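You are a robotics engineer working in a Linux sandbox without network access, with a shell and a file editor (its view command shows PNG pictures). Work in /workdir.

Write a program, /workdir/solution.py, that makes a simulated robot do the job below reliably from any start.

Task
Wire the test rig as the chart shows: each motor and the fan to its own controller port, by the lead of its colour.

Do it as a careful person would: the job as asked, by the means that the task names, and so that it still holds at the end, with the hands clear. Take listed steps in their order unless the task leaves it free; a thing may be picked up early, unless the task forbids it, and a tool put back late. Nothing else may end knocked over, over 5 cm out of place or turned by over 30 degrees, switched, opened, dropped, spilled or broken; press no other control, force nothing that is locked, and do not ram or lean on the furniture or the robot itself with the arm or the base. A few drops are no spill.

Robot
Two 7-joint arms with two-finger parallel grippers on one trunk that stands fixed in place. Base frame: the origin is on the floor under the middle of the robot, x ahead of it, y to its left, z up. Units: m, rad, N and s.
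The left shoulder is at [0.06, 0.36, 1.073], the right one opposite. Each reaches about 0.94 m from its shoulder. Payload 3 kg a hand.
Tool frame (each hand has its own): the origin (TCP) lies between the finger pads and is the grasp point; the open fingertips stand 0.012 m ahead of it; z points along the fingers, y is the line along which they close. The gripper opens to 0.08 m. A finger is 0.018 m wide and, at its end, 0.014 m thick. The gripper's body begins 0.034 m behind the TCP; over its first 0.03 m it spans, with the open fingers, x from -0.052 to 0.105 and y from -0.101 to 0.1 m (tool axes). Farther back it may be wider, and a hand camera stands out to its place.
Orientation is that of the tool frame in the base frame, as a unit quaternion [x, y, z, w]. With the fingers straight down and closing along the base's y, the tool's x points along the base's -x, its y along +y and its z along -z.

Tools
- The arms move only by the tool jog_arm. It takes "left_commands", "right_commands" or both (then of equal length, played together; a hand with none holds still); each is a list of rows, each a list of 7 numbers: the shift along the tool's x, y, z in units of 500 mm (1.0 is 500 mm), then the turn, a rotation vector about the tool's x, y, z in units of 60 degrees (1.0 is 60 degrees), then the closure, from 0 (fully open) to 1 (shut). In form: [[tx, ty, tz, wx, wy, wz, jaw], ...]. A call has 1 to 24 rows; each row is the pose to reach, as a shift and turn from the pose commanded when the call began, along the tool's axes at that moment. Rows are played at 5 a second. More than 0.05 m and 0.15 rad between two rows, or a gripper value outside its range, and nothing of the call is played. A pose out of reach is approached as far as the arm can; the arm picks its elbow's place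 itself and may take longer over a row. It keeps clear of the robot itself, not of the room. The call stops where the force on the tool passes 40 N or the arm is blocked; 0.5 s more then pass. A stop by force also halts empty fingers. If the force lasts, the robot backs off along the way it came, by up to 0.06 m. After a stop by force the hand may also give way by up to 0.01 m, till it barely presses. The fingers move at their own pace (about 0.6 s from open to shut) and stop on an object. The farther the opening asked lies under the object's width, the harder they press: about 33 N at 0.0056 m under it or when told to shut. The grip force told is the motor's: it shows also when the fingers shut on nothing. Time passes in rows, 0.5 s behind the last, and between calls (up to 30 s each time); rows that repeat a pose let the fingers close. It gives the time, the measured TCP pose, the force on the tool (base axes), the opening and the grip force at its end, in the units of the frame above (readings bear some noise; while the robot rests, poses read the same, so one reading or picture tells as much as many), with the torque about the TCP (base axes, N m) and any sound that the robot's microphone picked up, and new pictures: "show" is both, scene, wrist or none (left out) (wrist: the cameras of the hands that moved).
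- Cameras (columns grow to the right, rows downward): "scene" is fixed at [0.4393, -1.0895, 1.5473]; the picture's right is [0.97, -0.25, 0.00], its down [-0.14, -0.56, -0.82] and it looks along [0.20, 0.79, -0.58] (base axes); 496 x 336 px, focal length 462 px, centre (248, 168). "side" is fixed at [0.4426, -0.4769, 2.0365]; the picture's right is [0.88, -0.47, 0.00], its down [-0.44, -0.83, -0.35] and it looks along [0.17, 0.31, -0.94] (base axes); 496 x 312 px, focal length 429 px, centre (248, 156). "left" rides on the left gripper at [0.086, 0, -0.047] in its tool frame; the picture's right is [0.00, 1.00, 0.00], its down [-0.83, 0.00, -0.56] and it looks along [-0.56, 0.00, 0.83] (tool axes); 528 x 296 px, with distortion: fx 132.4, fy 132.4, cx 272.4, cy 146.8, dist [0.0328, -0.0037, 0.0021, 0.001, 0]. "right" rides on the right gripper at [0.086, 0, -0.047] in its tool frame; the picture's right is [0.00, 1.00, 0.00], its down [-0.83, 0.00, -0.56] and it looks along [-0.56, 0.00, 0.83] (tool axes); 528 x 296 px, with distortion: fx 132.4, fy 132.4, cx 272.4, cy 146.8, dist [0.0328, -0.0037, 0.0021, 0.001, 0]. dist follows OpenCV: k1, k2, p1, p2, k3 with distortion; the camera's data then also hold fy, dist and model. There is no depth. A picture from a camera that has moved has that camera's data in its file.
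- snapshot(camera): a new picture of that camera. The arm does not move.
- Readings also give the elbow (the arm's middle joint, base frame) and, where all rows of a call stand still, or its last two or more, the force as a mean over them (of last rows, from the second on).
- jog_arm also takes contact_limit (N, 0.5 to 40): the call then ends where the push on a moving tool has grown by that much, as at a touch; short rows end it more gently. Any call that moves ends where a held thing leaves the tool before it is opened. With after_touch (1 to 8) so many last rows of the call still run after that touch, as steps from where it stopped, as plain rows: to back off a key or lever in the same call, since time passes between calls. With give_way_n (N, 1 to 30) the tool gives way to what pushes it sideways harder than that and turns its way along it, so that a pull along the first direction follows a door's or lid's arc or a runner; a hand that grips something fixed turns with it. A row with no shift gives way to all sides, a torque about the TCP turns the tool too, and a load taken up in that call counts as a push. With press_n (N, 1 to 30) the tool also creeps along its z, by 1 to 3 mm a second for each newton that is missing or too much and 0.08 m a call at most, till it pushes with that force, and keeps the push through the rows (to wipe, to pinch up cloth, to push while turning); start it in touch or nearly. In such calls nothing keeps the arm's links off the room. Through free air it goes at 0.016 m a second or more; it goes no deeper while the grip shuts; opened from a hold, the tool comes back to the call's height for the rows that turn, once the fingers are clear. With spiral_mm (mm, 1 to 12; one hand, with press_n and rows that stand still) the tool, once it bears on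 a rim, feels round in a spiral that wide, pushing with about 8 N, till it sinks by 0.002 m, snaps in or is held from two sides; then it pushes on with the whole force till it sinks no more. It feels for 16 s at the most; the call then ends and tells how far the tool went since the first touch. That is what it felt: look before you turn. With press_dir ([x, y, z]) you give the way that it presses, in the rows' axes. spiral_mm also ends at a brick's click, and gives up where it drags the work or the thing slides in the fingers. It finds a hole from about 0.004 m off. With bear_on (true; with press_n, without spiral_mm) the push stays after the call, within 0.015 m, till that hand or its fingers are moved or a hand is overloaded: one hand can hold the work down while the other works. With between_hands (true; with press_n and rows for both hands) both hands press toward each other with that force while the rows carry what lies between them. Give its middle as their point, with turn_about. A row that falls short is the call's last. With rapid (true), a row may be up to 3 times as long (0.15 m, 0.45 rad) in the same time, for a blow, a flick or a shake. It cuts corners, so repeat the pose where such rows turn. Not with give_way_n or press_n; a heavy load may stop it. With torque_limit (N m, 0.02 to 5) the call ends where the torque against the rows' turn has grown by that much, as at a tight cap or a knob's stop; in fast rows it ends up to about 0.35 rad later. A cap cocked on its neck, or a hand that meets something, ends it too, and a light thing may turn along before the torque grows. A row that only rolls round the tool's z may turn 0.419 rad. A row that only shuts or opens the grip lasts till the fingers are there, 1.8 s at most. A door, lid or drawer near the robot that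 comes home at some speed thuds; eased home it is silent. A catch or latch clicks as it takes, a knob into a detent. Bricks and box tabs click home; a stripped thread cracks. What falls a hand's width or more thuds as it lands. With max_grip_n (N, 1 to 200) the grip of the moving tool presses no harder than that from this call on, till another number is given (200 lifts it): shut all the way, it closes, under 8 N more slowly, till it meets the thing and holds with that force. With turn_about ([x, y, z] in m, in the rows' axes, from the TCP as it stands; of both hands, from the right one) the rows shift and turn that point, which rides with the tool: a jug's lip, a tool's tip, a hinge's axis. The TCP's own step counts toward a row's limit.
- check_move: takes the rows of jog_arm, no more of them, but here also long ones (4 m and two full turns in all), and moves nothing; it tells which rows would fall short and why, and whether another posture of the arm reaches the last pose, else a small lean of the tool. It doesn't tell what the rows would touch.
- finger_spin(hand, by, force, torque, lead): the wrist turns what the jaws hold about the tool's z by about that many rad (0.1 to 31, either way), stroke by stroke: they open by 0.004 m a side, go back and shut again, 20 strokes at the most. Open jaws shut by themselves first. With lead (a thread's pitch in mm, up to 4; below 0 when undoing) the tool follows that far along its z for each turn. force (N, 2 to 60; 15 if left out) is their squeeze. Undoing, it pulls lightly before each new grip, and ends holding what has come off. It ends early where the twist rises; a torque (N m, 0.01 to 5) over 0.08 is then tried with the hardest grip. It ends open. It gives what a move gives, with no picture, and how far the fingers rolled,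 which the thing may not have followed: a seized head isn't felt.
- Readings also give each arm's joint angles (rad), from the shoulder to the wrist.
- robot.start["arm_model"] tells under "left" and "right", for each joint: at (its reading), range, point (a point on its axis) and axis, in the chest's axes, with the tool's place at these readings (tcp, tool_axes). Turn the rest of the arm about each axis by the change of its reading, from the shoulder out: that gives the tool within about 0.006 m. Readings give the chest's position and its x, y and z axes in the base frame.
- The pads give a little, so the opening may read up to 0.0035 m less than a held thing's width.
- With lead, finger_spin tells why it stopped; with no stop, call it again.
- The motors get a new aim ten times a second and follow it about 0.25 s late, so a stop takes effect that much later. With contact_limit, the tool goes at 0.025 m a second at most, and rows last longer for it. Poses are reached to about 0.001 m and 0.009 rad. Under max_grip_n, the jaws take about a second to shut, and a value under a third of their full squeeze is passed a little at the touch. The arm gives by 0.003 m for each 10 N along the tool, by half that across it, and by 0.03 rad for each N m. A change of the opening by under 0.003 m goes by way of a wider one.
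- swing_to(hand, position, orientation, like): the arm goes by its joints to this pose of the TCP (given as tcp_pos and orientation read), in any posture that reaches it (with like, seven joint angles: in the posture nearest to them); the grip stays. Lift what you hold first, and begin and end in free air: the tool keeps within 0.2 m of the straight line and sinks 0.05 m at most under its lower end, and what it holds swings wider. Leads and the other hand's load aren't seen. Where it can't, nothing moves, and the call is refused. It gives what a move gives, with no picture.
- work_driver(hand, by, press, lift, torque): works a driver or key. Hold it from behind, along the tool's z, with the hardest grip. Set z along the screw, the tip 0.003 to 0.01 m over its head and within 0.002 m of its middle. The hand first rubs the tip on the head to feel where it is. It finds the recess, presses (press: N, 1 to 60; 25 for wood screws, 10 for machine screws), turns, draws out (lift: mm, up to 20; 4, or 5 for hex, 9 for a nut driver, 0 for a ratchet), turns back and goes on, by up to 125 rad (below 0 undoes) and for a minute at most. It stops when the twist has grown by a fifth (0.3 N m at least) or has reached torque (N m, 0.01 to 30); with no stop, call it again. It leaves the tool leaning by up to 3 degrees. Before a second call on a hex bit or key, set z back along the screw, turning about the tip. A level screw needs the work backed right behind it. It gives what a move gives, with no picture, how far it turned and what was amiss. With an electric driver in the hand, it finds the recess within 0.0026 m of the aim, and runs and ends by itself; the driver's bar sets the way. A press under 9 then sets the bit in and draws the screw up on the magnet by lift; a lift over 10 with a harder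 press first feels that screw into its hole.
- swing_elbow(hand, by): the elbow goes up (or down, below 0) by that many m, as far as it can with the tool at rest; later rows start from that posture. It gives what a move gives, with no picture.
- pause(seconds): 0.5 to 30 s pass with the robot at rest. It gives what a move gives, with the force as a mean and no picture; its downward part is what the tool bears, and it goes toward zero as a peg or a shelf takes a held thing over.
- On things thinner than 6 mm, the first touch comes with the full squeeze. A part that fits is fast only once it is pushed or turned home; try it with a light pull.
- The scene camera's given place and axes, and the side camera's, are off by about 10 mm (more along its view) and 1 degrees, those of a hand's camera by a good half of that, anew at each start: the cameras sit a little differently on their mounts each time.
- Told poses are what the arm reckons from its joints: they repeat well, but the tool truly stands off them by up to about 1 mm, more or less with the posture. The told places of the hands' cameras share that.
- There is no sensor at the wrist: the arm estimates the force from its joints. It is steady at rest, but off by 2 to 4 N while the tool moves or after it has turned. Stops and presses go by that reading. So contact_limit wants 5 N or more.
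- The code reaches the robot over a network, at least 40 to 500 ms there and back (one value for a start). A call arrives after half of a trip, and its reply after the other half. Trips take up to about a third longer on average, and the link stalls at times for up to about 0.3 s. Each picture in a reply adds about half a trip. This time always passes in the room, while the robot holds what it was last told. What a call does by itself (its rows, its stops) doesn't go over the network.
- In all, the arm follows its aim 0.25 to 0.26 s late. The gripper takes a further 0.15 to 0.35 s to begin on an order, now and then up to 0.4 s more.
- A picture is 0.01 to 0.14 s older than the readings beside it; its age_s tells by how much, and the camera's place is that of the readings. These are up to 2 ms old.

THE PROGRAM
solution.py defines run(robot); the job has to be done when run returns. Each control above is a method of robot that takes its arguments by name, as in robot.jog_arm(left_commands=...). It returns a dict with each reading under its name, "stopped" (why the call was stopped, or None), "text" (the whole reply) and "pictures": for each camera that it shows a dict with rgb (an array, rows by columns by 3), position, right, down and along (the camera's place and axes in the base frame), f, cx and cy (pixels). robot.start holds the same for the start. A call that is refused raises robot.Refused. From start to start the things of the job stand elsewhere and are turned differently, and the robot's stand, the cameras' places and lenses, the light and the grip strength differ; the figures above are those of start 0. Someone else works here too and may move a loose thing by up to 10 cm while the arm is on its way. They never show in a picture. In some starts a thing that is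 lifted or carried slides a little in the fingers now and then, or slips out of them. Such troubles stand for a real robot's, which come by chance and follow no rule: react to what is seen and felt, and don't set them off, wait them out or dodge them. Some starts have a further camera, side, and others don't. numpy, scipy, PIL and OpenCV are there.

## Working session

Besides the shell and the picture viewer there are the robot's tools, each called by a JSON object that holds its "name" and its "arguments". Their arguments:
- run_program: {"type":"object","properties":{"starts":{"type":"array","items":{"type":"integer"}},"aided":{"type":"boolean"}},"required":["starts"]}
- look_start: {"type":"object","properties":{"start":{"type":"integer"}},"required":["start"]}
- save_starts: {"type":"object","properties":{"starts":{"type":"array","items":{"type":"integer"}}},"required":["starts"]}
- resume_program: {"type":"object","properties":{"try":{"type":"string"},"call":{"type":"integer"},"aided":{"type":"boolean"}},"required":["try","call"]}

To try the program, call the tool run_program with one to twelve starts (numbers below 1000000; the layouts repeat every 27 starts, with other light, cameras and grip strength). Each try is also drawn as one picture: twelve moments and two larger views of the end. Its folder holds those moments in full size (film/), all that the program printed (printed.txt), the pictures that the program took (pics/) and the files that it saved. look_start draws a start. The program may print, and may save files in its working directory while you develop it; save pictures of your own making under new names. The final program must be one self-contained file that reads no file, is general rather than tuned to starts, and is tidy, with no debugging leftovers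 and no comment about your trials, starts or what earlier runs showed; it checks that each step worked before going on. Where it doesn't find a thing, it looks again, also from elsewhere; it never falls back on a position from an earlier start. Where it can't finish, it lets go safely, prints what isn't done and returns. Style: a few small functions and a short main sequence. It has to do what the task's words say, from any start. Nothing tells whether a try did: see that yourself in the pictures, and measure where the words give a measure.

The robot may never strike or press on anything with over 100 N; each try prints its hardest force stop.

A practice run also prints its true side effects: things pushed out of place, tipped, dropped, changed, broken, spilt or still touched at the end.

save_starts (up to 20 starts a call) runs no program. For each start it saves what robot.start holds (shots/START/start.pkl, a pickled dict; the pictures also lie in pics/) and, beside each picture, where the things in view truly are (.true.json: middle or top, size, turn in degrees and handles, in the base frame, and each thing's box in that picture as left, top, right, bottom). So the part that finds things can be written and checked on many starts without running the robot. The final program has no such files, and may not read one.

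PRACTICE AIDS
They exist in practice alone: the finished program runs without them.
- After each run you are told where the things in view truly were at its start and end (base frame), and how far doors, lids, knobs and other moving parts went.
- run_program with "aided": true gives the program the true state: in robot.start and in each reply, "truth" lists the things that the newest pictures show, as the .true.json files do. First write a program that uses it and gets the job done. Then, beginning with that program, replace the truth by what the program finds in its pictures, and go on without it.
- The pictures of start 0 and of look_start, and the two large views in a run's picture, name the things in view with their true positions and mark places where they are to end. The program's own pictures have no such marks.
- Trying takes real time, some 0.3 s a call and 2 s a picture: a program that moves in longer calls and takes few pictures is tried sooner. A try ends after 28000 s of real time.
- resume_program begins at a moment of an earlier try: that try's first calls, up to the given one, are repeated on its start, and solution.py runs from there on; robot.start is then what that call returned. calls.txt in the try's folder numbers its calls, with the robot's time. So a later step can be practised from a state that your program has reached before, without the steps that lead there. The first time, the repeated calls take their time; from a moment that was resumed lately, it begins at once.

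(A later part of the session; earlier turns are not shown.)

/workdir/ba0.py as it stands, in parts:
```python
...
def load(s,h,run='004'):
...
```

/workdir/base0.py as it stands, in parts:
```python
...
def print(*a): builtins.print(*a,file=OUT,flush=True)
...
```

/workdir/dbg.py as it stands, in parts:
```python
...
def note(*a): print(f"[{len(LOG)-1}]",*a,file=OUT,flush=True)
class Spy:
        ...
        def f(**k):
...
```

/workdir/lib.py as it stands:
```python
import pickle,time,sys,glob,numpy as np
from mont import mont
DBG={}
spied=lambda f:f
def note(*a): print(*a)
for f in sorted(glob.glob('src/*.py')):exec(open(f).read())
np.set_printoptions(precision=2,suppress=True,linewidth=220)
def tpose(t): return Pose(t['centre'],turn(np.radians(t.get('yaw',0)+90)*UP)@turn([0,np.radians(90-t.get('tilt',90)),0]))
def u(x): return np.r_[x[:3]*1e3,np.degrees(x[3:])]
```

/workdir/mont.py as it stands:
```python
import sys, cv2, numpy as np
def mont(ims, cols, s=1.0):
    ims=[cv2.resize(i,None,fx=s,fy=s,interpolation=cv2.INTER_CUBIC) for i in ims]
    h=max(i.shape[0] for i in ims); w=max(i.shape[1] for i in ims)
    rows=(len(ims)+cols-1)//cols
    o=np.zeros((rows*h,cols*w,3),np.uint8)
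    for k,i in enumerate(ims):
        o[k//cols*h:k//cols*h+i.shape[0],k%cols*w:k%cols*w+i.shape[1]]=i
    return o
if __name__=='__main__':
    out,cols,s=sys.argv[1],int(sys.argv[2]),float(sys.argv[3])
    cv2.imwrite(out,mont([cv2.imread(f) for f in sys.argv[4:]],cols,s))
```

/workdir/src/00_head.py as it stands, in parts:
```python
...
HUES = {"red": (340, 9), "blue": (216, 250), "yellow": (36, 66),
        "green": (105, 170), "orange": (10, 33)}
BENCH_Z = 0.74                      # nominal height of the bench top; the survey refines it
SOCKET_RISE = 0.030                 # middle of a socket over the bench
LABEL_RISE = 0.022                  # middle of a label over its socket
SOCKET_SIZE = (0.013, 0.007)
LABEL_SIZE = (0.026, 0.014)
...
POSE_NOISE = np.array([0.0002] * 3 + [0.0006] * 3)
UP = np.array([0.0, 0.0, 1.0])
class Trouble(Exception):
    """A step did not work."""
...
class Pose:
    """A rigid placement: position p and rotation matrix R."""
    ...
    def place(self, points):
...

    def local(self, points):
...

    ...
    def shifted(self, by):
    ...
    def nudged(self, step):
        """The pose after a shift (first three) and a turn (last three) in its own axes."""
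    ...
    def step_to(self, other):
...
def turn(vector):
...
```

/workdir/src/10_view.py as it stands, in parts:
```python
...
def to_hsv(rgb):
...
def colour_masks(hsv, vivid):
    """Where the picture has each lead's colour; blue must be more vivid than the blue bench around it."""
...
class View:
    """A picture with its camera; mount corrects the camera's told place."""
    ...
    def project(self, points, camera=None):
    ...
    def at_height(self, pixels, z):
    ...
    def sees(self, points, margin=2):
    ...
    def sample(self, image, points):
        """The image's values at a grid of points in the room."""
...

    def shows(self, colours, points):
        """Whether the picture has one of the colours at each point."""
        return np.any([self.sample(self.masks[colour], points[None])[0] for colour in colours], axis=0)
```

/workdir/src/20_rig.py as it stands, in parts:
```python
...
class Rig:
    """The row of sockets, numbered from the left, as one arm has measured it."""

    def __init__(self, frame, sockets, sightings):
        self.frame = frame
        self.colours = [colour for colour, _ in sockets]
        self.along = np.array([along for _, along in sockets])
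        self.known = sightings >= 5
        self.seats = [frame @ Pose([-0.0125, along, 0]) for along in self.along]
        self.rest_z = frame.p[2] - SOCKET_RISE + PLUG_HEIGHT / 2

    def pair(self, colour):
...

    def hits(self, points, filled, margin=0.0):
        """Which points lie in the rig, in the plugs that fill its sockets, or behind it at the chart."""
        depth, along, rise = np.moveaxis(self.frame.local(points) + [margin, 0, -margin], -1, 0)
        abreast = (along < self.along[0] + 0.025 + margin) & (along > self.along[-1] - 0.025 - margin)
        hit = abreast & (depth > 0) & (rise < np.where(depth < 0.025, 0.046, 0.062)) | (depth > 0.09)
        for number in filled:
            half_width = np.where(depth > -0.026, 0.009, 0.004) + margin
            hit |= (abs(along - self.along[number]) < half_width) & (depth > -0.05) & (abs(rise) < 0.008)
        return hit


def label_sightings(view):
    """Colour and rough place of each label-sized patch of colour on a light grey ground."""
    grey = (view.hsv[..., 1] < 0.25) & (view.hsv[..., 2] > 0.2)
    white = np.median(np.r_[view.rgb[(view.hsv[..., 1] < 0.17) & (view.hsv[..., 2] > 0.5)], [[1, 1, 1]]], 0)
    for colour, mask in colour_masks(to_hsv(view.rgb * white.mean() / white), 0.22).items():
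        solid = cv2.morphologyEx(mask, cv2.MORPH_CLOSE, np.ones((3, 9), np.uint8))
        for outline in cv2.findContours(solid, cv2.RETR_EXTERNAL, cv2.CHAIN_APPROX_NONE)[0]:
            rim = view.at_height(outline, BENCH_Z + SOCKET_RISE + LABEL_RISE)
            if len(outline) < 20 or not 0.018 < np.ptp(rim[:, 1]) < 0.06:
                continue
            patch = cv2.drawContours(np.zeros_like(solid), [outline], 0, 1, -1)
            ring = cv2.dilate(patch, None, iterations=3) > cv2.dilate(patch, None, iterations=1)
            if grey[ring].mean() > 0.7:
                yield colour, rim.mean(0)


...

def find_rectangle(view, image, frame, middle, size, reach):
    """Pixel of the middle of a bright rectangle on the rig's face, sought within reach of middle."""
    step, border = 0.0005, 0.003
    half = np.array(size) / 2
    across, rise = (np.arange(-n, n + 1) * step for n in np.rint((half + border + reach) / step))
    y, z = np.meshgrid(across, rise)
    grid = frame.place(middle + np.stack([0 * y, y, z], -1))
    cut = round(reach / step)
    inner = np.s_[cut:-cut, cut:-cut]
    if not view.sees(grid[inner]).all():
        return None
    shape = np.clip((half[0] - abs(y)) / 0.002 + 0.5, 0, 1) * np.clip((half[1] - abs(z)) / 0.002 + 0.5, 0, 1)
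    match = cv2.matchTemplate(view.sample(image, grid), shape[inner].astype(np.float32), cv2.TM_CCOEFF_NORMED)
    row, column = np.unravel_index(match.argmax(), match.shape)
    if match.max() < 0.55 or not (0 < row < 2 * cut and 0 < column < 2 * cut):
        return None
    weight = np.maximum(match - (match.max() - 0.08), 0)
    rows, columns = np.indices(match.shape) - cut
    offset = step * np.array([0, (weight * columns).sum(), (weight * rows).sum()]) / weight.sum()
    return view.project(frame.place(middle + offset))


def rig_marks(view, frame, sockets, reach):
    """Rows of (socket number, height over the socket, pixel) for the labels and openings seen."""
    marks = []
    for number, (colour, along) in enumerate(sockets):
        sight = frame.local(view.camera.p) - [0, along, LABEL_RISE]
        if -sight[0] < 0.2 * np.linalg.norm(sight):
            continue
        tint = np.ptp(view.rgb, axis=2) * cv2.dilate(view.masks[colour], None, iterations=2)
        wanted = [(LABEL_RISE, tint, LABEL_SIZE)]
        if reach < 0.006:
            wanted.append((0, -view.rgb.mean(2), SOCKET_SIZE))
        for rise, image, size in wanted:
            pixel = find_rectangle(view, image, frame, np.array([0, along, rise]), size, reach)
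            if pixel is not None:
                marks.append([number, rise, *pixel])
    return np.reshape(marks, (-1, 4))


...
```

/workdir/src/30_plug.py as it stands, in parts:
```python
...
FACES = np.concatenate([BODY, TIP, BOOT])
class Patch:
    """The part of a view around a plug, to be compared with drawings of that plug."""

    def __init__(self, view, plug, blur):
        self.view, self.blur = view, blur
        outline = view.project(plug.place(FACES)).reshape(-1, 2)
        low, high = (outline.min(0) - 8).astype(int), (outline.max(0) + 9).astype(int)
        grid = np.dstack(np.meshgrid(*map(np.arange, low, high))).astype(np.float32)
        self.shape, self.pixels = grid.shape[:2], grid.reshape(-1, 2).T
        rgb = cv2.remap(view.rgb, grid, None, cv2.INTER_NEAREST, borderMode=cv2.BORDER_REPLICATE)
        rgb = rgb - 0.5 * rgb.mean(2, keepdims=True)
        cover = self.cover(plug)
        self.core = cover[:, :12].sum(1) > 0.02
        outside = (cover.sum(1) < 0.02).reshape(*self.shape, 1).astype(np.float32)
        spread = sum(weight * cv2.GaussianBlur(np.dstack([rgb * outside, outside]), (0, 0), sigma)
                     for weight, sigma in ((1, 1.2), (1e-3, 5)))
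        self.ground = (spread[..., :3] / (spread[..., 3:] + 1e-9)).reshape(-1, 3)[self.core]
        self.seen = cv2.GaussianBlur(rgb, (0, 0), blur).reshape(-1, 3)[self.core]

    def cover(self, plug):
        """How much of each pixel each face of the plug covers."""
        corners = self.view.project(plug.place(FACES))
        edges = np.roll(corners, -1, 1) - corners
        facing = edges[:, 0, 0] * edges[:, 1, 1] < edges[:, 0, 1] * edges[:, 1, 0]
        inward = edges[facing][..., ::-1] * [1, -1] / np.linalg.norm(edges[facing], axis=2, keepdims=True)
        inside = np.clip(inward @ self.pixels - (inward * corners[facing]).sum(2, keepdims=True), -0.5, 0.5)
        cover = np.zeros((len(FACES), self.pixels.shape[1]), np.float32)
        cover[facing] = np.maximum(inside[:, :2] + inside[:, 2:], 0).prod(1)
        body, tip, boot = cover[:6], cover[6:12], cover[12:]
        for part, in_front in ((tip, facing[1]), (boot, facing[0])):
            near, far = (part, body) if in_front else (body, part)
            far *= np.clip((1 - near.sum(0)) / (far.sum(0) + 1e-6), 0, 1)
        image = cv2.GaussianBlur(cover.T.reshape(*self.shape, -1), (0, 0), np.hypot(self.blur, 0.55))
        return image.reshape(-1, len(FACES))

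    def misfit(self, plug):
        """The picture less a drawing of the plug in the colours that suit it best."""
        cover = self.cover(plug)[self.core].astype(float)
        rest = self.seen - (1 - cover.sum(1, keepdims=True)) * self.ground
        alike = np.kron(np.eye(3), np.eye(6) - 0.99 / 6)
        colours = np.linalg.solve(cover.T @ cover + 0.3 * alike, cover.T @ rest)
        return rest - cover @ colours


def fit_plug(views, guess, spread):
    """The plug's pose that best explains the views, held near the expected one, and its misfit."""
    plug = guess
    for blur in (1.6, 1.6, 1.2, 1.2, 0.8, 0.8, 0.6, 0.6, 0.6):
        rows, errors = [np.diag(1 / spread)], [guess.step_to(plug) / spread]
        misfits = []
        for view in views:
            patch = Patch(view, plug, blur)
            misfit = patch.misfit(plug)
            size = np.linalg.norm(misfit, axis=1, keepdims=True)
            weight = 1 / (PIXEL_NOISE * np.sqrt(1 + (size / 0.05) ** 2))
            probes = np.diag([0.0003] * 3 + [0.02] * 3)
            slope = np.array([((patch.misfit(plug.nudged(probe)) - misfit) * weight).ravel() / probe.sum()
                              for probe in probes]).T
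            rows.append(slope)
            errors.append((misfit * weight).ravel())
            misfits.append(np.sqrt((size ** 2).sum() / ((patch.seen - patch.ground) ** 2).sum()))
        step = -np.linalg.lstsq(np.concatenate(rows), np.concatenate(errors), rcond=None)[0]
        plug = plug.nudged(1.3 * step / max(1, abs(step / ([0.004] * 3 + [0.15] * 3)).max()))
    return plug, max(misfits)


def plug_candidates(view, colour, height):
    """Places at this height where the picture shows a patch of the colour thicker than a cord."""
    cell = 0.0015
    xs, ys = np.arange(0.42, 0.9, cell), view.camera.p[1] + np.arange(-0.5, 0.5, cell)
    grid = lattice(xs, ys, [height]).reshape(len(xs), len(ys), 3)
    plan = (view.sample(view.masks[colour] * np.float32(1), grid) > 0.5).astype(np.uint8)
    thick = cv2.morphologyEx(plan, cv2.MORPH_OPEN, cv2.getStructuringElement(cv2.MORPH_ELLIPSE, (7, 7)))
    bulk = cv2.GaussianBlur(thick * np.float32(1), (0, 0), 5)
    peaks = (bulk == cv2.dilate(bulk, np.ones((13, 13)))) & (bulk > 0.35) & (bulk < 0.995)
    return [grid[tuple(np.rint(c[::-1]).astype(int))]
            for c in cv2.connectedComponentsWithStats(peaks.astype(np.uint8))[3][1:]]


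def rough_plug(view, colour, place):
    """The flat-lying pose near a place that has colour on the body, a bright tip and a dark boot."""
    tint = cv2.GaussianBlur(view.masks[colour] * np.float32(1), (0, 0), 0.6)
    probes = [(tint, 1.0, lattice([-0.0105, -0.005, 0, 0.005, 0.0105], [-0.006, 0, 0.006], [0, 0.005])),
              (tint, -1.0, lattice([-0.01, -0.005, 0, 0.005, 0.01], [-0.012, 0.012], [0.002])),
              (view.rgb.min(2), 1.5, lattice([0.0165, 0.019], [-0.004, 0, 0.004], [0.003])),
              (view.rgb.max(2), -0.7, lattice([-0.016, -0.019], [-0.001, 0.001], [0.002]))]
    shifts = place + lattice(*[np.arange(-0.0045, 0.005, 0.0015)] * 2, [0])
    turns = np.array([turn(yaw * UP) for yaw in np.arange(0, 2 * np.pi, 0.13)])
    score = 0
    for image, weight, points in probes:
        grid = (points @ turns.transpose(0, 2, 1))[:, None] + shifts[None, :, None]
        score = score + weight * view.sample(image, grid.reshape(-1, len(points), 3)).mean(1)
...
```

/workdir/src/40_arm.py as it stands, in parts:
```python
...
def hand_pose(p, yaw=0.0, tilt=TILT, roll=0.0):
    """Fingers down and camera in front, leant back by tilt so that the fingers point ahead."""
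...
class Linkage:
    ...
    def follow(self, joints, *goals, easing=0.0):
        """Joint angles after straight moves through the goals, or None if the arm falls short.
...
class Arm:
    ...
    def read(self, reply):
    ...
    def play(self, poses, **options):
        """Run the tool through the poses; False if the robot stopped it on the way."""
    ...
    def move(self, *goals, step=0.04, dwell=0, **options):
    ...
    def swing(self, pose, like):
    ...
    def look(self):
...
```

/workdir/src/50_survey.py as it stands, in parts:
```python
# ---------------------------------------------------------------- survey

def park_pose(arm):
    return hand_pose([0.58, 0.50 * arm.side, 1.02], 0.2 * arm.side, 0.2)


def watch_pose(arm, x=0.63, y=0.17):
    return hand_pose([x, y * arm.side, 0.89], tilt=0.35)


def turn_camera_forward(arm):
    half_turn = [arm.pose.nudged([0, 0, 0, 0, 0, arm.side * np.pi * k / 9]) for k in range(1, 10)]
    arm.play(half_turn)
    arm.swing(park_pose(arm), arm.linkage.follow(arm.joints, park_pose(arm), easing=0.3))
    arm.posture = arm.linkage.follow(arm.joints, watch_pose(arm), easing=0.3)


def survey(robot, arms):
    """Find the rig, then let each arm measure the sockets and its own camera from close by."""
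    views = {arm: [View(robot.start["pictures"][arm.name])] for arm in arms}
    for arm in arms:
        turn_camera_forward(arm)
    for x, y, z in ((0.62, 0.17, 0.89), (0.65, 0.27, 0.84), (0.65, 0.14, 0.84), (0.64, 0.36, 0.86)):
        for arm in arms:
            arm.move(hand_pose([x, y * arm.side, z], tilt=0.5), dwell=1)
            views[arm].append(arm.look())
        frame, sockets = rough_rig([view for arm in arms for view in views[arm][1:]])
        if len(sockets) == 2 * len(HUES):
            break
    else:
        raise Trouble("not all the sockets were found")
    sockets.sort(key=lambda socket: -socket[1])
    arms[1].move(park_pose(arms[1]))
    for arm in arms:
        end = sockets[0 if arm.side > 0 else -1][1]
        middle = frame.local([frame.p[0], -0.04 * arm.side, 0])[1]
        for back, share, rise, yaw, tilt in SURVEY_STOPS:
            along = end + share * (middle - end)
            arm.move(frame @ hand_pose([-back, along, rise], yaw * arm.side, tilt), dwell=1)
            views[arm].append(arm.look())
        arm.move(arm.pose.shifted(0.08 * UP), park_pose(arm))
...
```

View /workdir/v/a.png

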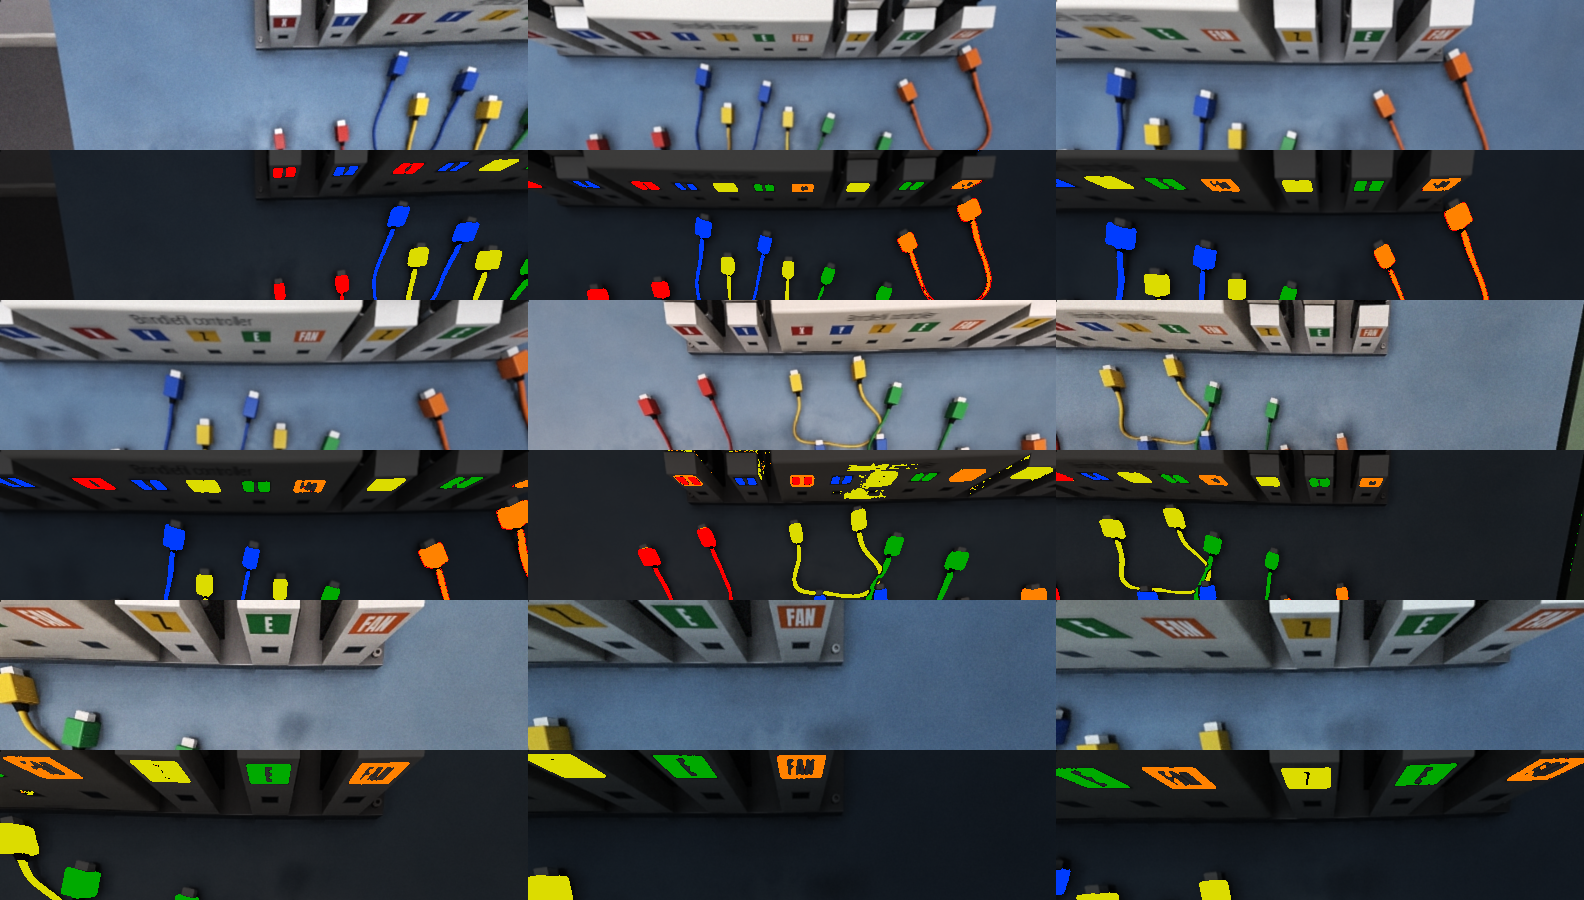

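```bash
cd /workdir; cp -r src src_v2; python - <<'E'
import re
s=open('src/20_rig.py').read()
s=s.replace('''    def __init__(self, frame, sockets, sightings):
        self.frame = frame
        self.colours = [colour for colour, _ in sockets]
        self.along = np.array([along for _, along in sockets])
        self.known = sightings >= 5
''','''    def __init__(self, frame, sockets):
        sockets = sorted(sockets, key=lambda socket: -socket[1])
        self.frame = frame
        self.colours = [colour for colour, _ in sockets]
        self.along = np.array([along for _, along in sockets])
''')
s=s.replace('''    def hits(self''','''    def joined(self, other):
        """This rig with the sockets added that only the other arm has seen."""
        theirs = zip(other.colours, self.frame.local([seat.p for seat in other.seats])[:, 1])
        added = [(colour, along) for colour, along in theirs if abs(self.along - along).min() > 0.02]
        return Rig(self.frame, list(zip(self.colours, self.along)) + added)

    def hits(self''')
a=s.index('def label_sightings');b=s.index('def find_rectangle')
s=s[:a]+'''def label_masks(view):
    """Colour masks for the labels, which are paler than the leads."""
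    white = np.median(np.r_[view.rgb[(view.hsv[..., 1] < 0.17) & (view.hsv[..., 2] > 0.5)], [[1, 1, 1]]], 0)
    return colour_masks(to_hsv(view.rgb * white.mean() / white), 0.24)


def label_sightings(view):
    """Colour and rough place of each label-sized patch of colour on a light grey ground."""
    grey = (view.hsv[..., 1] < 0.28) & (view.hsv[..., 2] > 0.2)
    masks = label_masks(view)
    for colour, mask in masks.items():
        solid = cv2.morphologyEx(mask, cv2.MORPH_CLOSE, np.ones((3, 9), np.uint8))
        for outline in cv2.findContours(solid, cv2.RETR_EXTERNAL, cv2.CHAIN_APPROX_NONE)[0]:
            rim = view.at_height(outline, BENCH_Z + SOCKET_RISE + LABEL_RISE)
            if len(outline) < 20 or not 0.018 < np.ptp(rim[:, 1]) < 0.06:
                continue
            patch = cv2.drawContours(np.zeros_like(solid), [outline], 0, 1, -1)
            ring = cv2.dilate(patch, None, iterations=3) > cv2.dilate(patch, None, iterations=1)
            strongest = max(masks, key=lambda name: (masks[name] * patch * view.hsv[..., 1] ** 2).sum())
            if grey[ring].mean() > 0.7 and strongest == colour:
                yield colour, rim.mean(0)


def rough_rig(views):
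    """The frame of the row of sockets (x into them) and each one's colour and place along it."""
    seen = [sighting for view in views for sighting in label_sightings(view)]
    if len(seen) < 4:
        raise Trouble("the rig's labels are not in view")
    colours, points = np.array([c for c, _ in seen]), np.array([p for _, p in seen])
    frames = [Pose(p - LABEL_RISE * UP, turn(yaw * UP))
              for p in points for yaw in np.arange(-0.4, 0.41, 0.02)]
    frame = max(frames, key=lambda f: np.exp(-(f.local(points)[:, 0] / 0.006) ** 2).sum())
    depth, along = frame.local(points).T[:2]
    sockets, left = [], abs(depth) < 0.012
    while left.any():
        alike = left & left[:, None] & (colours == colours[:, None]) & (abs(along - along[:, None]) < 0.02)
        group = max(alike, key=np.sum)
        sockets.append((str(colours[group][0]), np.median(along[group])))
        left &= abs(along - sockets[-1][1]) > np.where(colours == sockets[-1][0], 0.06, 0.02)
    return Rig(frame, sockets)


'''+s[b:]
s=s.replace('''    match = cv2.matchTemplate(view.sample(image, grid), shape''','''    solid = cv2.morphologyEx(view.sample(image, grid), cv2.MORPH_CLOSE, np.ones(np.int32(KK * half[::-1] / step) | 1))
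    match = cv2.matchTemplate(solid, shape''')
a=s.index('def rig_marks')
s=s[:a]+'''def rig_marks(view, rig, reach):
    """Rows of (socket number, height over the socket, pixel) for the labels and openings seen."""
    masks, marks = label_masks(view), []
    for number, (colour, along) in enumerate(zip(rig.colours, rig.along)):
        sight = rig.frame.local(view.camera.p) - [0, along, LABEL_RISE]
        if -sight[0] < 0.2 * np.linalg.norm(sight):
            continue
        tint = np.ptp(view.rgb, axis=2) * cv2.dilate(masks[colour], None, iterations=2)
        wanted = [(LABEL_RISE, tint, LABEL_SIZE)]
        if reach < 0.006:
            wanted.append((0, -view.rgb.mean(2), SOCKET_SIZE))
        for rise, image, size in wanted:
            pixel = find_rectangle(view, image, rig.frame, np.array([0, along, rise]), size, reach)
            if pixel is not None:
                marks.append([number, rise, *pixel])
    return np.reshape(marks, (-1, 4))


def damped(error):
    """Errors in units of their spread, flattened so that outliers count for little."""
    return error / (1 + (error / 2) ** 2) ** 0.35


def adjust(views, marks, rig, mount):
    """Fit the camera's mount, the rig's frame and the sockets' places to the marks of all views."""
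    shared = 9 + len(rig.along)

    def unpack(x):
        return x[:6], rig.frame.nudged([x[6], 0, x[7], 0, 0, x[8]]), x[9:shared]

    def misfit(x):
        mount, frame, along = unpack(x)
        parts = [np.r_[mount / [0.005, 0.005, 0.012, 0.012, 0.012, 0.012], (along - rig.along) / 0.05,
                       (frame.p[2] - BENCH_Z - SOCKET_RISE) / 0.001]]
        for view, seen, jitter in zip(views, marks, x[shared:].reshape(-1, 6)):
            points = frame.place(np.c_[0 * seen[:, 0], along[seen[:, 0].astype(int)], seen[:, 1]])
            error = view.project(points, view.told.nudged(mount + jitter)) - seen[:, 2:]
            parts.append(np.r_[jitter / POSE_NOISE, damped(error.ravel() / 0.15)])
        return parts

    guess = np.r_[mount, 0, 0, 0, rig.along, np.zeros(6 * len(views))]
    row_view = np.concatenate([[k - 1] * len(part) for k, part in enumerate(misfit(guess))])
    column_view = (np.arange(len(guess)) - shared) // 6
    result = least_squares(lambda x: np.concatenate(misfit(x)), guess, x_scale=0.001, max_nfev=20,
                           jac_sparsity=(column_view < 0) | (column_view == row_view[:, None]),
                           tr_options={"atol": 1e-10, "btol": 1e-10, "maxiter": 400})
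    DBG['res'] = np.mean(abs(result.fun))  # DBG
    mount, frame, along = unpack(result.x)
    return mount, frame, list(zip(rig.colours, along))


def calibrate(views):
    """The camera's true mount, and the rig with the sockets that this camera has seen well."""
    mount, rig = np.zeros(6), rough_rig(views[1:])
    for reach in (0.02, 0.01, 0.004, 0.003):
        marks = [rig_marks(view, rig, reach) for view in views]
        mount, frame, sockets = adjust(views, marks, rig, mount)
        rig = Rig(frame, sockets)
        for view in views:
            view.camera = view.told.nudged(mount)
    sightings = np.bincount(np.concatenate(marks)[:, 0].astype(int), minlength=len(sockets))
    DBG['sight'] = sightings  # DBG
    sure = [socket for socket, count in zip(sockets, sightings) if count >= 5]
    if len(sure) < 3:
        raise Trouble("the sockets could not be measured")
    return mount, Rig(frame, sure)


'''
open('src/20_rig.py','w').write(s)
E
cat > t_s.py <<'E'
exec(open('lib.py').read())
import os
if not os.path.exists('surv.pkl'):
    S={}
    for r in sorted(glob.glob('runs/009*'))+['runs/007_start0','runs/007_start10']:
        L=pickle.load(open(f'{r}/log.pkl','rb'))
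        S[r]={a:[d['pictures'][a] for d in L[:36] if a in d['pictures']] for a in ('left','right')}
    pickle.dump(S,open('surv.pkl','wb'))
S=pickle.load(open('surv.pkl','rb'));KK=float(sys.argv[1])
for r,P in S.items():
    out=r[9:];R=[]
    for a in P:
        V=[View(p) for p in P[a]]
        try: m,rig=calibrate(V)
        except Trouble as t: print(t);continue
        R.append(rig)
        out+=' | %s x%.1f z%.1f %.2f'%(''.join('%x'%min(15,n) for n in DBG['sight']),rig.seats[len(rig.seats)//2].p[0]*1e3+12.5,rig.frame.p[2]*1e3,DBG['res'])
    j=R[0].joined(R[-1]);print(out,''.join(c[0] for c in j.colours),(j.along-j.along[4]-[.235,.165,.096,.048,0,-.048,-.096,-.165,-.23,-.295]).round(4)*1e3 if len(j.along)==10 else '')
E
(time python t_s.py 1.2 > a.txt) 2>&1 | grep real & python t_s.py 0.1 > b.txt; wait; cat a.txt; cut -c1-90 b.txt
```

```text
real	2m40.759s
start1 | 8abcba853 x795.3 z770.3 0.41 | 0579bba87 x795.1 z769.8 0.49 rbrbygoygo [ 0.3  0.3  0.2  0.2  0.  -0.  -0.1 -0.2  0.3  0.4]
start11 | 6899b99831 x794.1 z770.0 0.54 | 056abcdb9 x794.7 z769.7 0.43 rbrbygoygo [-0.5 -0.3 -0.2 -0.1  0.   0.   0.1  0.4 -1.1 -0.9]
start13 | 89ba740 x794.4 z770.3 0.36 | 57aaba9887 x795.1 z769.5 0.36 rbrbygoygo [-0.1 -0.2 -0.1 -0.1  0.  -0.8 -0.7 -0.7 -0.6 -0.4]
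start14 | 78b99730 x794.6 z769.4 0.41 | 259abcaa97 x794.0 z769.4 0.48 rbrbygoygo [-0.4 -0.3 -0.2 -0.1  0.   0.1 -0.7 -0.6 -0.6 -0.4]
the sockets could not be measured
start15 | 466999a97 x791.8 z769.9 0.40 rbygoygo 
start19 | 88bbba842 x793.3 z769.5 0.49 | 057aacb87 x794.6 z769.6 0.50 rbrbygoygo [-0.8 -0.6 -0.4 -0.2  0.   0.2  0.5 -1.3 -1.3 -1.3]
start21 | 799ba870 x794.3 z770.2 0.42 | 067abcb95 x795.2 z770.2 0.39 rbrbygoygo [-0.  -0.2 -0.2 -0.1  0.   0.1  0.5 -0.7 -0.6 -0.7]
start26 | 9adbb973 x793.7 z769.9 0.41 | 0489aaa9a5 x795.1 z769.4 0.47 rbrbygoygo [-0.2 -0.1 -0.1 -0.1  0.   0.2  0.5 -1.3 -1.3 -1.3]
start3 | 78a9baa73 x794.0 z769.6 0.46 | 067bcdd97 x793.5 z769.2 0.48 rbrbygoygo [-0.3 -0.2 -0.1  0.   0.   0.1  0.1  0.4 -0.3 -0.2]
start5 | 9adaa873 x793.5 z769.7 0.51 | 0489ab9967 x793.7 z769.1 0.42 rbrbygoygo [-0.4 -0.3 -0.2 -0.1  0.   0.1  0.2 -0.3 -0.4 -0.2]
start7 | 9bcb874 x793.7 z769.8 0.32 | 4799ba7865 x794.0 z768.9 0.46 rbrbygoygo [-0.1 -0.1 -0.1 -0.1  0.   0.1 -0.2 -0.2  0.   0.1]
start9 | 8ddaa973 x793.9 z770.0 0.42 | 30789b9786 x794.7 z769.6 0.40 rbrbygoygo [-0.3 -0.3 -0.2 -0.2  0.   0.1  0.2  0.9  0.9  1. ]
start0 | fffed94 x794.8 z769.9 0.50 | 4899998998 x794.7 z770.0 0.41 rbrbygoygo [-0.2 -0.1 -0.1 -0.   0.   0.1 -0.1  0.1  0.3  0.4]
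start10 | 9adaa642 x794.4 z769.1 0.53 | 35789bb977 x794.9 z769.5 0.47 rbrbygoygo [-0.4 -0.3 -0.2 -0.1  0.   0.2 -0.8 -0.7 -0.7 -0.5]
start1 | 8abcba853 x795.2 z770.4 0.37 | 0579bba87 x795.2 z769.7 0.46 rbrbygoygo [ 0.2  0.2
start11 | 6899ba9831 x794.2 z769.9 0.53 | 056abcdb9 x794.6 z769.7 0.40 rbrbygoygo [-0.4 -0
start13 | 89ba740 x794.6 z770.3 0.30 | 57aaba9887 x795.2 z769.5 0.35 rbrbygoygo [-0.2 -0.2
start14 | 77b99700 x794.9 z769.3 0.41 | 369abcba97 x794.0 z769.4 0.45 rbrbygoygo [-0.3 -0.
the sockets could not be measured
start15 | 46699aa98 x791.8 z769.9 0.42 rbygoygo 
start19 | 88bbba850 x793.4 z769.5 0.47 | 067aacb87 x794.7 z769.6 0.46 rbrbygoygo [-0.9 -0.
start21 | 799ba870 x794.4 z770.3 0.36 | 067abcb96 x795.1 z770.3 0.38 rbrbygoygo [-0.1 -0.2
start26 | 9adbb973 x793.9 z769.9 0.37 | 0489abb9a4 x795.3 z769.1 0.45 rbrbygoyg 
start3 | 78a9baa73 x794.0 z769.4 0.41 | 067bcdd97 x793.5 z769.2 0.45 rbrbygoygo [-0.2 -0.1
start5 | 9adaa873 x793.7 z769.6 0.48 | 0489ab9967 x793.7 z769.1 0.41 rbrbygoygo [-0.3 -0.2
start7 | 9bcb874 x793.8 z769.8 0.31 | 4799ba8865 x794.0 z768.8 0.46 rbrbygoygo [-0.1 -0.1 
start9 | 8ddaa973 x794.0 z770.0 0.37 | 30789b9780 x794.8 z769.7 0.37 rbrbygoyg 
start0 | ffffe95 x794.9 z770.0 0.50 | 4899999998 x794.8 z770.0 0.42 rbrbygoygo [-0.3 -0.2 
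start10 | 9adaa653 x794.6 z769.2 0.53 | 3589abb977 x795.1 z769.4 0.46 rbrbygoygo [-0.4 -0.
```

```bash
cd /workdir; python - <<'E'
s=open('src/20_rig.py').read()
s=s.replace('''    solid = cv2.morphologyEx(view.sample(image, grid), cv2.MORPH_CLOSE, np.ones(np.int32(KK * half[::-1] / step) | 1))
''','''    lettering = np.ones(np.int32(1.2 * half[::-1] / step) | 1)
    solid = cv2.morphologyEx(view.sample(image, grid), cv2.MORPH_CLOSE, lettering)
''')
s=s.replace("if count >= 5]","if count >= 4]")
open('src/20_rig.py','w').write(s)

open('src/50_survey.py','w').write('''# ---------------------------------------------------------------- survey

# Distance from the rig, share of the way from its end to its middle, height over the sockets, yaw, tilt.
SURVEY_STOPS = [(0.125, -0.1, 0.035, -0.3, 0.6), (0.115, 0.05, 0.02, 0, 0.55), (0.11, 0.33, 0.02, 0, 0.5),
                (0.115, 0.67, 0.02, 0, 0.6), (0.12, 1.0, 0.02, 0, 0.7), (0.10, 0.7, 0.03, 0.7, 0.5),
                (0.085, 0.3, 0.07, 0.4, 0.25)]


def park_pose(arm):
    return hand_pose([0.58, 0.50 * arm.side, 1.02], 0.2 * arm.side, 0.2)


def watch_pose(arm, x=0.63, y=0.17, tilt=0.35):
    return hand_pose([x, y * arm.side, 0.89], tilt=tilt)


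def turn_camera_forward(arm):
    half_turn = [arm.pose.nudged([0, 0, 0, 0, 0, arm.side * np.pi * k / 9]) for k in range(1, 10)]
    arm.play(half_turn)
    arm.swing(park_pose(arm), arm.linkage.follow(arm.joints, park_pose(arm), easing=0.3))
    arm.posture = arm.linkage.follow(arm.joints, watch_pose(arm), easing=0.3)


def sweep(arm, views, retreat):
    """Find the rig from above, then take pictures of this arm's half of it from close by."""
    try:
        for y in (0.08, 0.26):
            arm.move(watch_pose(arm, 0.62 - 3 * retreat, y, 0.5), dwell=1)
            views.append(arm.look())
        rig = rough_rig(views[1:])
        end = rig.along[0 if arm.side > 0 else -1]
        middle = rig.frame.local([rig.frame.p[0], -0.04 * arm.side, 0])[1]
        for back, share, rise, yaw, tilt in SURVEY_STOPS:
            place = [-back - retreat, end + share * (middle - end), rise]
            arm.move(rig.frame @ hand_pose(place, yaw * arm.side, tilt), dwell=1)
            views.append(arm.look())
    finally:
        arm.move(arm.pose.shifted(0.08 * UP), park_pose(arm))


def survey(robot, arms):
    """Let each arm measure the sockets and its own camera, until two sockets of each colour are known."""
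    views = {arm: [View(robot.start["pictures"][arm.name])] for arm in arms}
    for arm in arms:
        turn_camera_forward(arm)
    for retreat in (0, 0.015, -0.01):
        try:
            for arm in arms:
                sweep(arm, views[arm], retreat)
                arm.mount, arm.rig = calibrate(views[arm])
                note(arm.name, 'mount', arm.mount * 1000, 'rig', arm.rig.frame.p, arm.rig.frame.yaw, DBG['sight'], arm.rig.along + arm.rig.frame.p[1])
        except Trouble:
            continue
        left, right = (arm.rig for arm in arms)
        arms[0].rig, arms[1].rig = left.joined(right), right.joined(left)
        if arms[0].rig.colours == arms[1].rig.colours and sorted(arms[0].rig.colours) == sorted(2 * list(HUES)):
            return
    raise Trouble("not all the sockets were found")


''')
E
cat > mkset.py <<'E'
# collects the bench pictures of earlier tries with their truth
import pickle,glob,sys,numpy as np
out=[]
for r in sorted(glob.glob(sys.argv[1])):
    D=pickle.load(open(r+'/dbg.pkl','rb'))
    if 'cal' not in D: continue
    L=pickle.load(open(r+'/log.pkl','rb'));last={}
    for n,d in enumerate(L):
        if n<36 or d['call']!='snapshot':continue
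        (a,p),=d['pictures'].items()
        prev=next(L[k] for k in range(n-1,0,-1) if L[k]['call']!='snapshot')
        if prev[a+'_gripper_force']>5: continue
        T=[t for t in d.get('truth',[]) if t['name'].endswith('plug')]
        key=(a,tuple(np.round(p['position'],2)));sig=np.array([t['centre'] for t in T])
        if key in last and last[key].shape==sig.shape and abs(last[key]-sig).max()<0.02: continue
        last[key]=sig
        out.append(dict(run=r[5:],n=n,arm=a,pic=p,truth=T,cal=D['cal'][a],close=prev[a+'_tcp_pos'][2]<0.87))
pickle.dump(out,open(sys.argv[2],'wb'));print(len(out),sum(o['close'] for o in out))
E
python mkset.py 'runs/009*' set9.pkl; ls -la set9.pkl
```

```text
801 360
-rw-r--r-- 1 agent agent 377153831 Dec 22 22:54 set9.pkl
```

```bash
cd /workdir; python - <<'E'
s=open('src/10_view.py').read()
s=s.replace('''    def shows(self''','''    def others(self, colour):
        """Where the picture has leads of the other colours, with their blurred edges."""
        mask = np.max([self.masks[other] for other in HUES if other != colour], axis=0)
        return cv2.dilate(cv2.medianBlur(mask, 3), None)

    def lead(self, colour):
        """Where the picture has this lead, also where another one crosses in front of it."""
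        bridged = cv2.morphologyEx(self.masks[colour], cv2.MORPH_CLOSE, np.ones((11, 11), np.uint8))
        return np.float32(self.masks[colour] | bridged & self.others(colour))

    def shows(self''')
open('src/10_view.py','w').write(s)
s=open('src/30_plug.py').read()
s=s.replace('''    def __init__(self, view, plug, blur):''','''    def __init__(self, view, hidden, plug, blur):''')
s=s.replace('''        rgb = rgb - 0.5 * rgb.mean(2, keepdims=True)
''','''        self.visible = cv2.remap(np.float32(1 - hidden), grid, None, cv2.INTER_NEAREST)[..., None]
        rgb = (rgb - 0.5 * rgb.mean(2, keepdims=True)) * self.visible
''')
s=s.replace('''.reshape(*self.shape, 1).astype(np.float32)
''','''.reshape(*self.shape, 1) * self.visible
''')
s=s.replace("cv2.INTER_NEAREST, borderMode=cv2.BORDER_REPLICATE)","cv2.INTER_NEAREST)")
s=s.replace('''        self.seen = cv2''','''        self.share = cv2.GaussianBlur(self.visible, (0, 0), blur).reshape(-1, 1)[self.core]
        self.seen = cv2''')
s=s.replace('''        image = cv2.GaussianBlur(cover.T.reshape(*self.shape, -1), (0, 0), np.hypot(self.blur, 0.55))
        return image.reshape(-1, len(FACES))''','''        image = cv2.GaussianBlur(cover.T.reshape(*self.shape, -1), (0, 0), 0.55) * self.visible
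        return cv2.GaussianBlur(image, (0, 0), self.blur).reshape(-1, len(FACES))''')
s=s.replace("rest = self.seen - (1 - cover","rest = self.seen - (self.share - cover")
s=s.replace("def fit_plug(views, guess, spread):","def fit_plug(views, colour, guess, spread):")
s=s.replace("    plug = guess\n","    plug, hidden = guess, [view.others(colour) for view in views]\n")
s=s.replace('''        for view in views:
            patch = Patch(view, plug, blur)''','''        for view, mask in zip(views, hidden):
            patch = Patch(view, mask, plug, blur)''')
s=s.replace("((patch.seen - patch.ground) ** 2).sum()","(((patch.seen - patch.share * patch.ground) ** 2).sum() + 1e-6)")
s=s.replace("view.sample(view.masks[colour] * np.float32(1), grid)","view.sample(view.lead(colour), grid)")
s=s.replace('''    tint = cv2.GaussianBlur(view.masks[colour] * np.float32(1), (0, 0), 0.6)
''','''    tint = cv2.GaussianBlur(view.lead(colour), (0, 0), 0.6)
    hidden = view.others(colour)
    bright, light = np.where(hidden, 0.45, view.rgb.min(2)), np.where(hidden, 0.35, view.rgb.max(2))
''').replace("(view.rgb.min(2), 1.5","(bright, 1.5").replace("(view.rgb.max(2), -0.7","(light, -0.7")
open('src/30_plug.py','w').write(s)
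E
cat > t_det.py <<'E'
exec(open('lib.py').read())
S=pickle.load(open(sys.argv[1],'rb'))[int(sys.argv[2])::2];rows=[];miss=[]
for o in S:
    if o['run']=='009_start3':continue
    m,p,R,cols,along=o['cal'][:5];rig=Rig(Pose(p,R),list(zip(cols,along)));v=View(o['pic'],m)
    for c in HUES:
        T=[tpose(t) for t in o['truth'] if t['name']==c+' plug']
        filled={n for n in rig.pair(c) if any(np.linalg.norm(t.p-rig.seats[n].p)<0.012 for t in T)}
        loose=[t for t in T if t.p[2]<0.762]
        found=[]
        for place in plug_candidates(v,c,rig.rest_z):
            if not rig.hits(np.linspace(place, v.camera.p, 80), filled).any():
                pose,score=rough_plug(v,c,place)
                e=min([u(t.step_to(pose)) for t in loose]+[np.full(6,99.)],key=lambda e:np.linalg.norm(e[:2]))
                rows.append((o['run'],o['n'],c,o['close'],score,np.linalg.norm(e[:2]),abs(e[5]),np.linalg.norm(place-v.camera.p),*pose.p[:2]));found.append(pose)
        for t in loose:
            if np.linalg.norm(t.p-v.camera.p)<(0.2 if o['close'] else 0.32) and v.sees(t.p,12) and not any(np.linalg.norm(f.p-t.p)<0.012 for f in found):miss.append((o['run'],o['n'],c,t.p))
pickle.dump((rows,miss),open(f'det{sys.argv[2]}.pkl','wb'))
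E
cat > t_det2.py <<'E'
import pickle,numpy as np
np.set_printoptions(precision=2,suppress=True,linewidth=220)
A=[pickle.load(open(f'det{k}.pkl','rb')) for k in (0,1)];rows=A[0][0]+A[1][0];miss=A[0][1]+A[1][1]
X=np.array([r[3:] for r in rows],float)
for cl in (0,1):
    x=X[(X[:,0]==cl)&(X[:,4]<(.2 if cl else .34))];t=x[:,2]<12
    print(cl,t.sum(),np.percentile(x[t,1],[0,.5,1,2,5,50]),'bad yaw',(x[t,3]>25).sum(),'false',np.sort(x[~t,1])[::-1][:30])
print(len(miss),miss[:30])
print([(r[0][9:],r[1],r[2][0],round(float(r[4]),2),int(r[5]),int(r[6])) for r in rows if r[7]<(.2 if r[3] else .34) and (r[5]<12 and (r[4]<1.15 or r[6]>25) or r[5]>12 and r[4]>1)])
E
time (python t_det.py set9.pkl 0 & python t_det.py set9.pkl 1; wait); python t_det2.py
```

```text
0 1126 [1.07 1.15 1.19 1.27 1.44 2.01] bad yaw 20 false [1.7  1.68 1.66 1.66 1.64 1.59 1.59 1.58 1.55 1.55 1.54 1.51 1.48 1.43 1.42 1.42 1.41 1.34 1.19 1.18 1.17 1.16 1.16 1.15 1.13 1.12 1.11 1.1  1.07 1.07]
1 664 [0.78 1.08 1.19 1.38 1.51 2.12] bad yaw 22 false [1.91 1.1  1.05 1.03 0.97 0.87 0.84 0.8  0.73 0.73 0.68]
22 [('009_start13', 201, 'orange', array([ 0.73, -0.33,  0.75])), ('009_start13', 227, 'red', array([0.66, 0.03, 0.75])), ('009_start13', 410, 'orange', array([ 0.73, -0.33,  0.75])), ('009_start19', 194, 'blue', array([ 0.65, -0.03,  0.75])), ('009_start19', 221, 'blue', array([ 0.65, -0.03,  0.75])), ('009_start19', 304, 'blue', array([ 0.66, -0.03,  0.75])), ('009_start19', 324, 'blue', array([ 0.66, -0.03,  0.75])), ('009_start26', 276, 'yellow', array([0.72, 0.04, 0.75])), ('009_start1', 112, 'red', array([0.64, 0.15, 0.75])), ('009_start11', 44, 'red', array([0.65, 0.21, 0.75])), ('009_start11', 178, 'blue', array([0.62, 0.08, 0.75])), ('009_start13', 377, 'orange', array([ 0.73, -0.33,  0.75])), ('009_start14',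 329, 'yellow', array([ 0.78, -0.01,  0.75])), ('009_start19', 88, 'blue', array([0.61, 0.1 , 0.75])), ('009_start19', 133, 'blue', array([ 0.63, -0.  ,  0.75])), ('009_start19', 179, 'blue', array([ 0.65, -0.03,  0.75])), ('009_start19', 272, 'blue', array([ 0.66, -0.03,  0.75])), ('009_start19', 276, 'blue', array([ 0.66, -0.03,  0.75])), ('009_start19', 281, 'blue', array([ 0.66, -0.03,  0.75])), ('009_start19', 334, 'blue', array([ 0.66, -0.03,  0.75])), ('009_start19', 345, 'blue', array([ 0.66, -0.03,  0.75])), ('009_start5', 67, 'red', array([0.65, 0.28, 0.75]))]
[('1', 307, 'b', 1.03, 140, 99), ('1', 387, 'b', 1.05, 128, 163), ('1', 387, 'b', 1.1, 60, 8), ('11', 37, 'b', 1.1, 107, 55), ('11', 59, 'b', 1.55, 117, 129), ('11', 82, 'b', 1.64, 118, 129), ('11', 104, 'b', 1.43, 114, 129), ('11', 126, 'b', 1.54, 118, 129), ('11', 148, 'b', 1.59, 116, 122), ('11', 171, 'b', 1.59, 116, 129), ('11', 194, 'b', 1.51, 116, 129), ('11', 216, 'b', 1.58, 118, 129), ('13', 60, 'r', 1.12, 105, 3), ('13', 172, 'r', 1.0, 107, 3), ('13', 201, 'y', 1.91, 140, 99), ('13', 310, 'r', 1.4, 6, 96), ('14', 64, 'r', 1.48, 6, 157), ('14', 109, 'y', 1.39, 4, 175), ('14', 130, 'b', 1.17, 2, 141), ('14', 130, 'y', 1.3, 11, 148), ('14', 233, 'y', 1.09, 5, 7), ('14', 445, 'o', 1.08, 2, 6), ('19', 81, 'b', 1.05, 79, 23), ('19', 104, 'b', 1.04, 126, 90), ('19', 104, 'b', 1.17, 92, 149), ('19', 126, 'b', 1.19, 94, 149), ('19', 149, 'b', 1.02, 89, 76), ('19', 172, 'b', 1.07, 93, 143), ('19', 194, 'b', 1.11, 96, 150), ('19', 198, 'b', 1.11, 7, 11), ('19', 221, 'b', 1.16, 88, 143), ('19', 225, 'b', 1.14, 7, 4), ('21', 42, 'g', 0.93, 1, 135), ('26', 255, 'y', 1.12, 3, 7), ('26', 276, 'y', 1.05, 12, 7), ('5', 88, 'y', 1.22, 11, 152), ('5', 147, 'o', 1.66, 140, 99), ('5', 170, 'o', 1.66, 140, 99), ('5', 192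, 'o', 1.7, 140, 99), ('5', 232, 'o', 1.68, 140, 99), ('7', 152, 'r', 1.18, 8, 114), ('9', 483, 'r', 2.0, 2, 76), ('9', 483, 'r', 1.86, 1, 84), ('9', 496, 'r', 1.79, 2, 178), ('9', 496, 'r', 2.04, 1, 179), ('9', 500, 'r', 1.61, 3, 163), ('9', 500, 'r', 1.83, 1, 179), ('9', 505, 'r', 1.68, 2, 178), ('9', 505, 'r', 1.96, 2, 173), ('9', 524, 'r', 1.44, 5, 177), ('9', 529, 'r', 1.77, 2, 178), ('9', 529, 'r', 2.03, 1, 177), ('1', 191, 'y', 1.06, 140, 99), ('1', 278, 'y', 1.02, 140, 99), ('1', 300, 'y', 1.07, 140, 99), ('1', 380, 'y', 1.02, 140, 99), ('11', 155, 'b', 1.48, 2, 127), ('13', 39, 'r', 1.55, 140, 99), ('13', 243, 'r', 1.42, 123, 72), ('13', 266, 'r', 1.48, 121, 63), ('14', 132, 'y', 1.15, 2, 163), ('14', 201, 'y', 1.34, 7, 107), ('14', 231, 'b', 1.19, 1, 139), ('14', 231, 'y', 1.3, 11, 148), ('14', 265, 'b', 1.16, 2, 32), ('14', 265, 'y', 1.31, 7, 92), ('14', 274, 'b', 1.2, 5, 106), ('14', 329, 'y', 1.13, 12, 173), ('14', 363, 'y', 1.07, 8, 164), ('19', 156, 'b', 0.99, 10, 150), ('21', 112, 'y', 1.1, 8, 150), ('21', 157, 'y', 1.36, 3, 39), ('21', 223, 'r', 0.78, 6, 121), ('26', 39, 'o', 1.18, 126, 131), ('26', 62, 'o', 1.15, 124, 131), ('26', 106, 'o', 1.16, 126, 123), ('9', 453, 'r', 1.42, 140, 99), ('9', 453, 'r', 1.71, 1, 83), ('9', 453, 'r', 1.85, 1, 84), ('9', 476, 'r', 1.41, 140, 99), ('9', 476, 'r', 1.7, 1, 91), ('9', 476, 'r', 1.86, 1, 84), ('9', 481, 'r', 1.74, 1, 83), ('9', 481, 'r', 1.85, 1, 92), ('9', 522, 'r', 1.34, 140, 99), ('9', 522, 'r', 1.71, 2, 173), ('9', 522, 'r', 1.81, 1, 170), ('9', 527, 'r', 2.0, 0, 178), ('9', 527, 'r', 2.04, 2, 174)]
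real	1m7.014s
user	1m55.007s
sys	0m16.416s
```

```bash
cd /workdir; cat > t_crop.py <<'E'
exec(open('lib.py').read())
S={(o['run'][9:],o['n']):o for o in pickle.load(open(sys.argv[1],'rb'))}
A=[pickle.load(open(f'det{k}.pkl','rb')) for k in (0,1)];rows=A[0][0]+A[1][0];miss=A[0][1]+A[1][1]
ims=[]
for a in sys.argv[2:]:
    r,n,c=a.split(',');n=int(n);c=[x for x in HUES if x[0]==c][0];o=S[r,n];v=View(o['pic'],o['cal'][0])
    P=[m[3] for m in miss if (m[0][9:],m[1],m[2])==(r,n,c)]+[[*x[-2:],.746] for x in sorted(rows,key=lambda x:-x[4]) if (x[0][9:],x[1],x[2])==(r,n,c) and (x[5]>12 or x[6]>25)]
    px=v.project(np.array(P[0]));im=(v.rgb[...,::-1]*255).astype(np.uint8)
    m=np.uint8(np.dstack([v.others(c)*255,v.masks[c]*255,v.lead(c)*255]))
    t=np.vstack([cv2.resize(cv2.getRectSubPix(i,(49,41),tuple(np.round(px))),None,fx=4,fy=4,interpolation=0) for i in (im,m)]);cv2.putText(t,a,(2,12),0,.45,(255,255,255),1);ims.append(t)
cv2.imwrite('v/a.png',mont(ims,8))
E
python t_crop.py set9.pkl 11,59,b 13,201,y 5,147,o 13,39,r 19,126,b 13,310,r 14,64,r 14,109,y 21,42,g 11,155,b 21,223,r 14,274,b 19,281,b 19,88,b 26,276,y 13,201,o 1,112,r 9,483,r 9,529,r 9,505,r 21,157,y 7,152,r 26,39,o 19,156,b
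```

```text
(no output)
```

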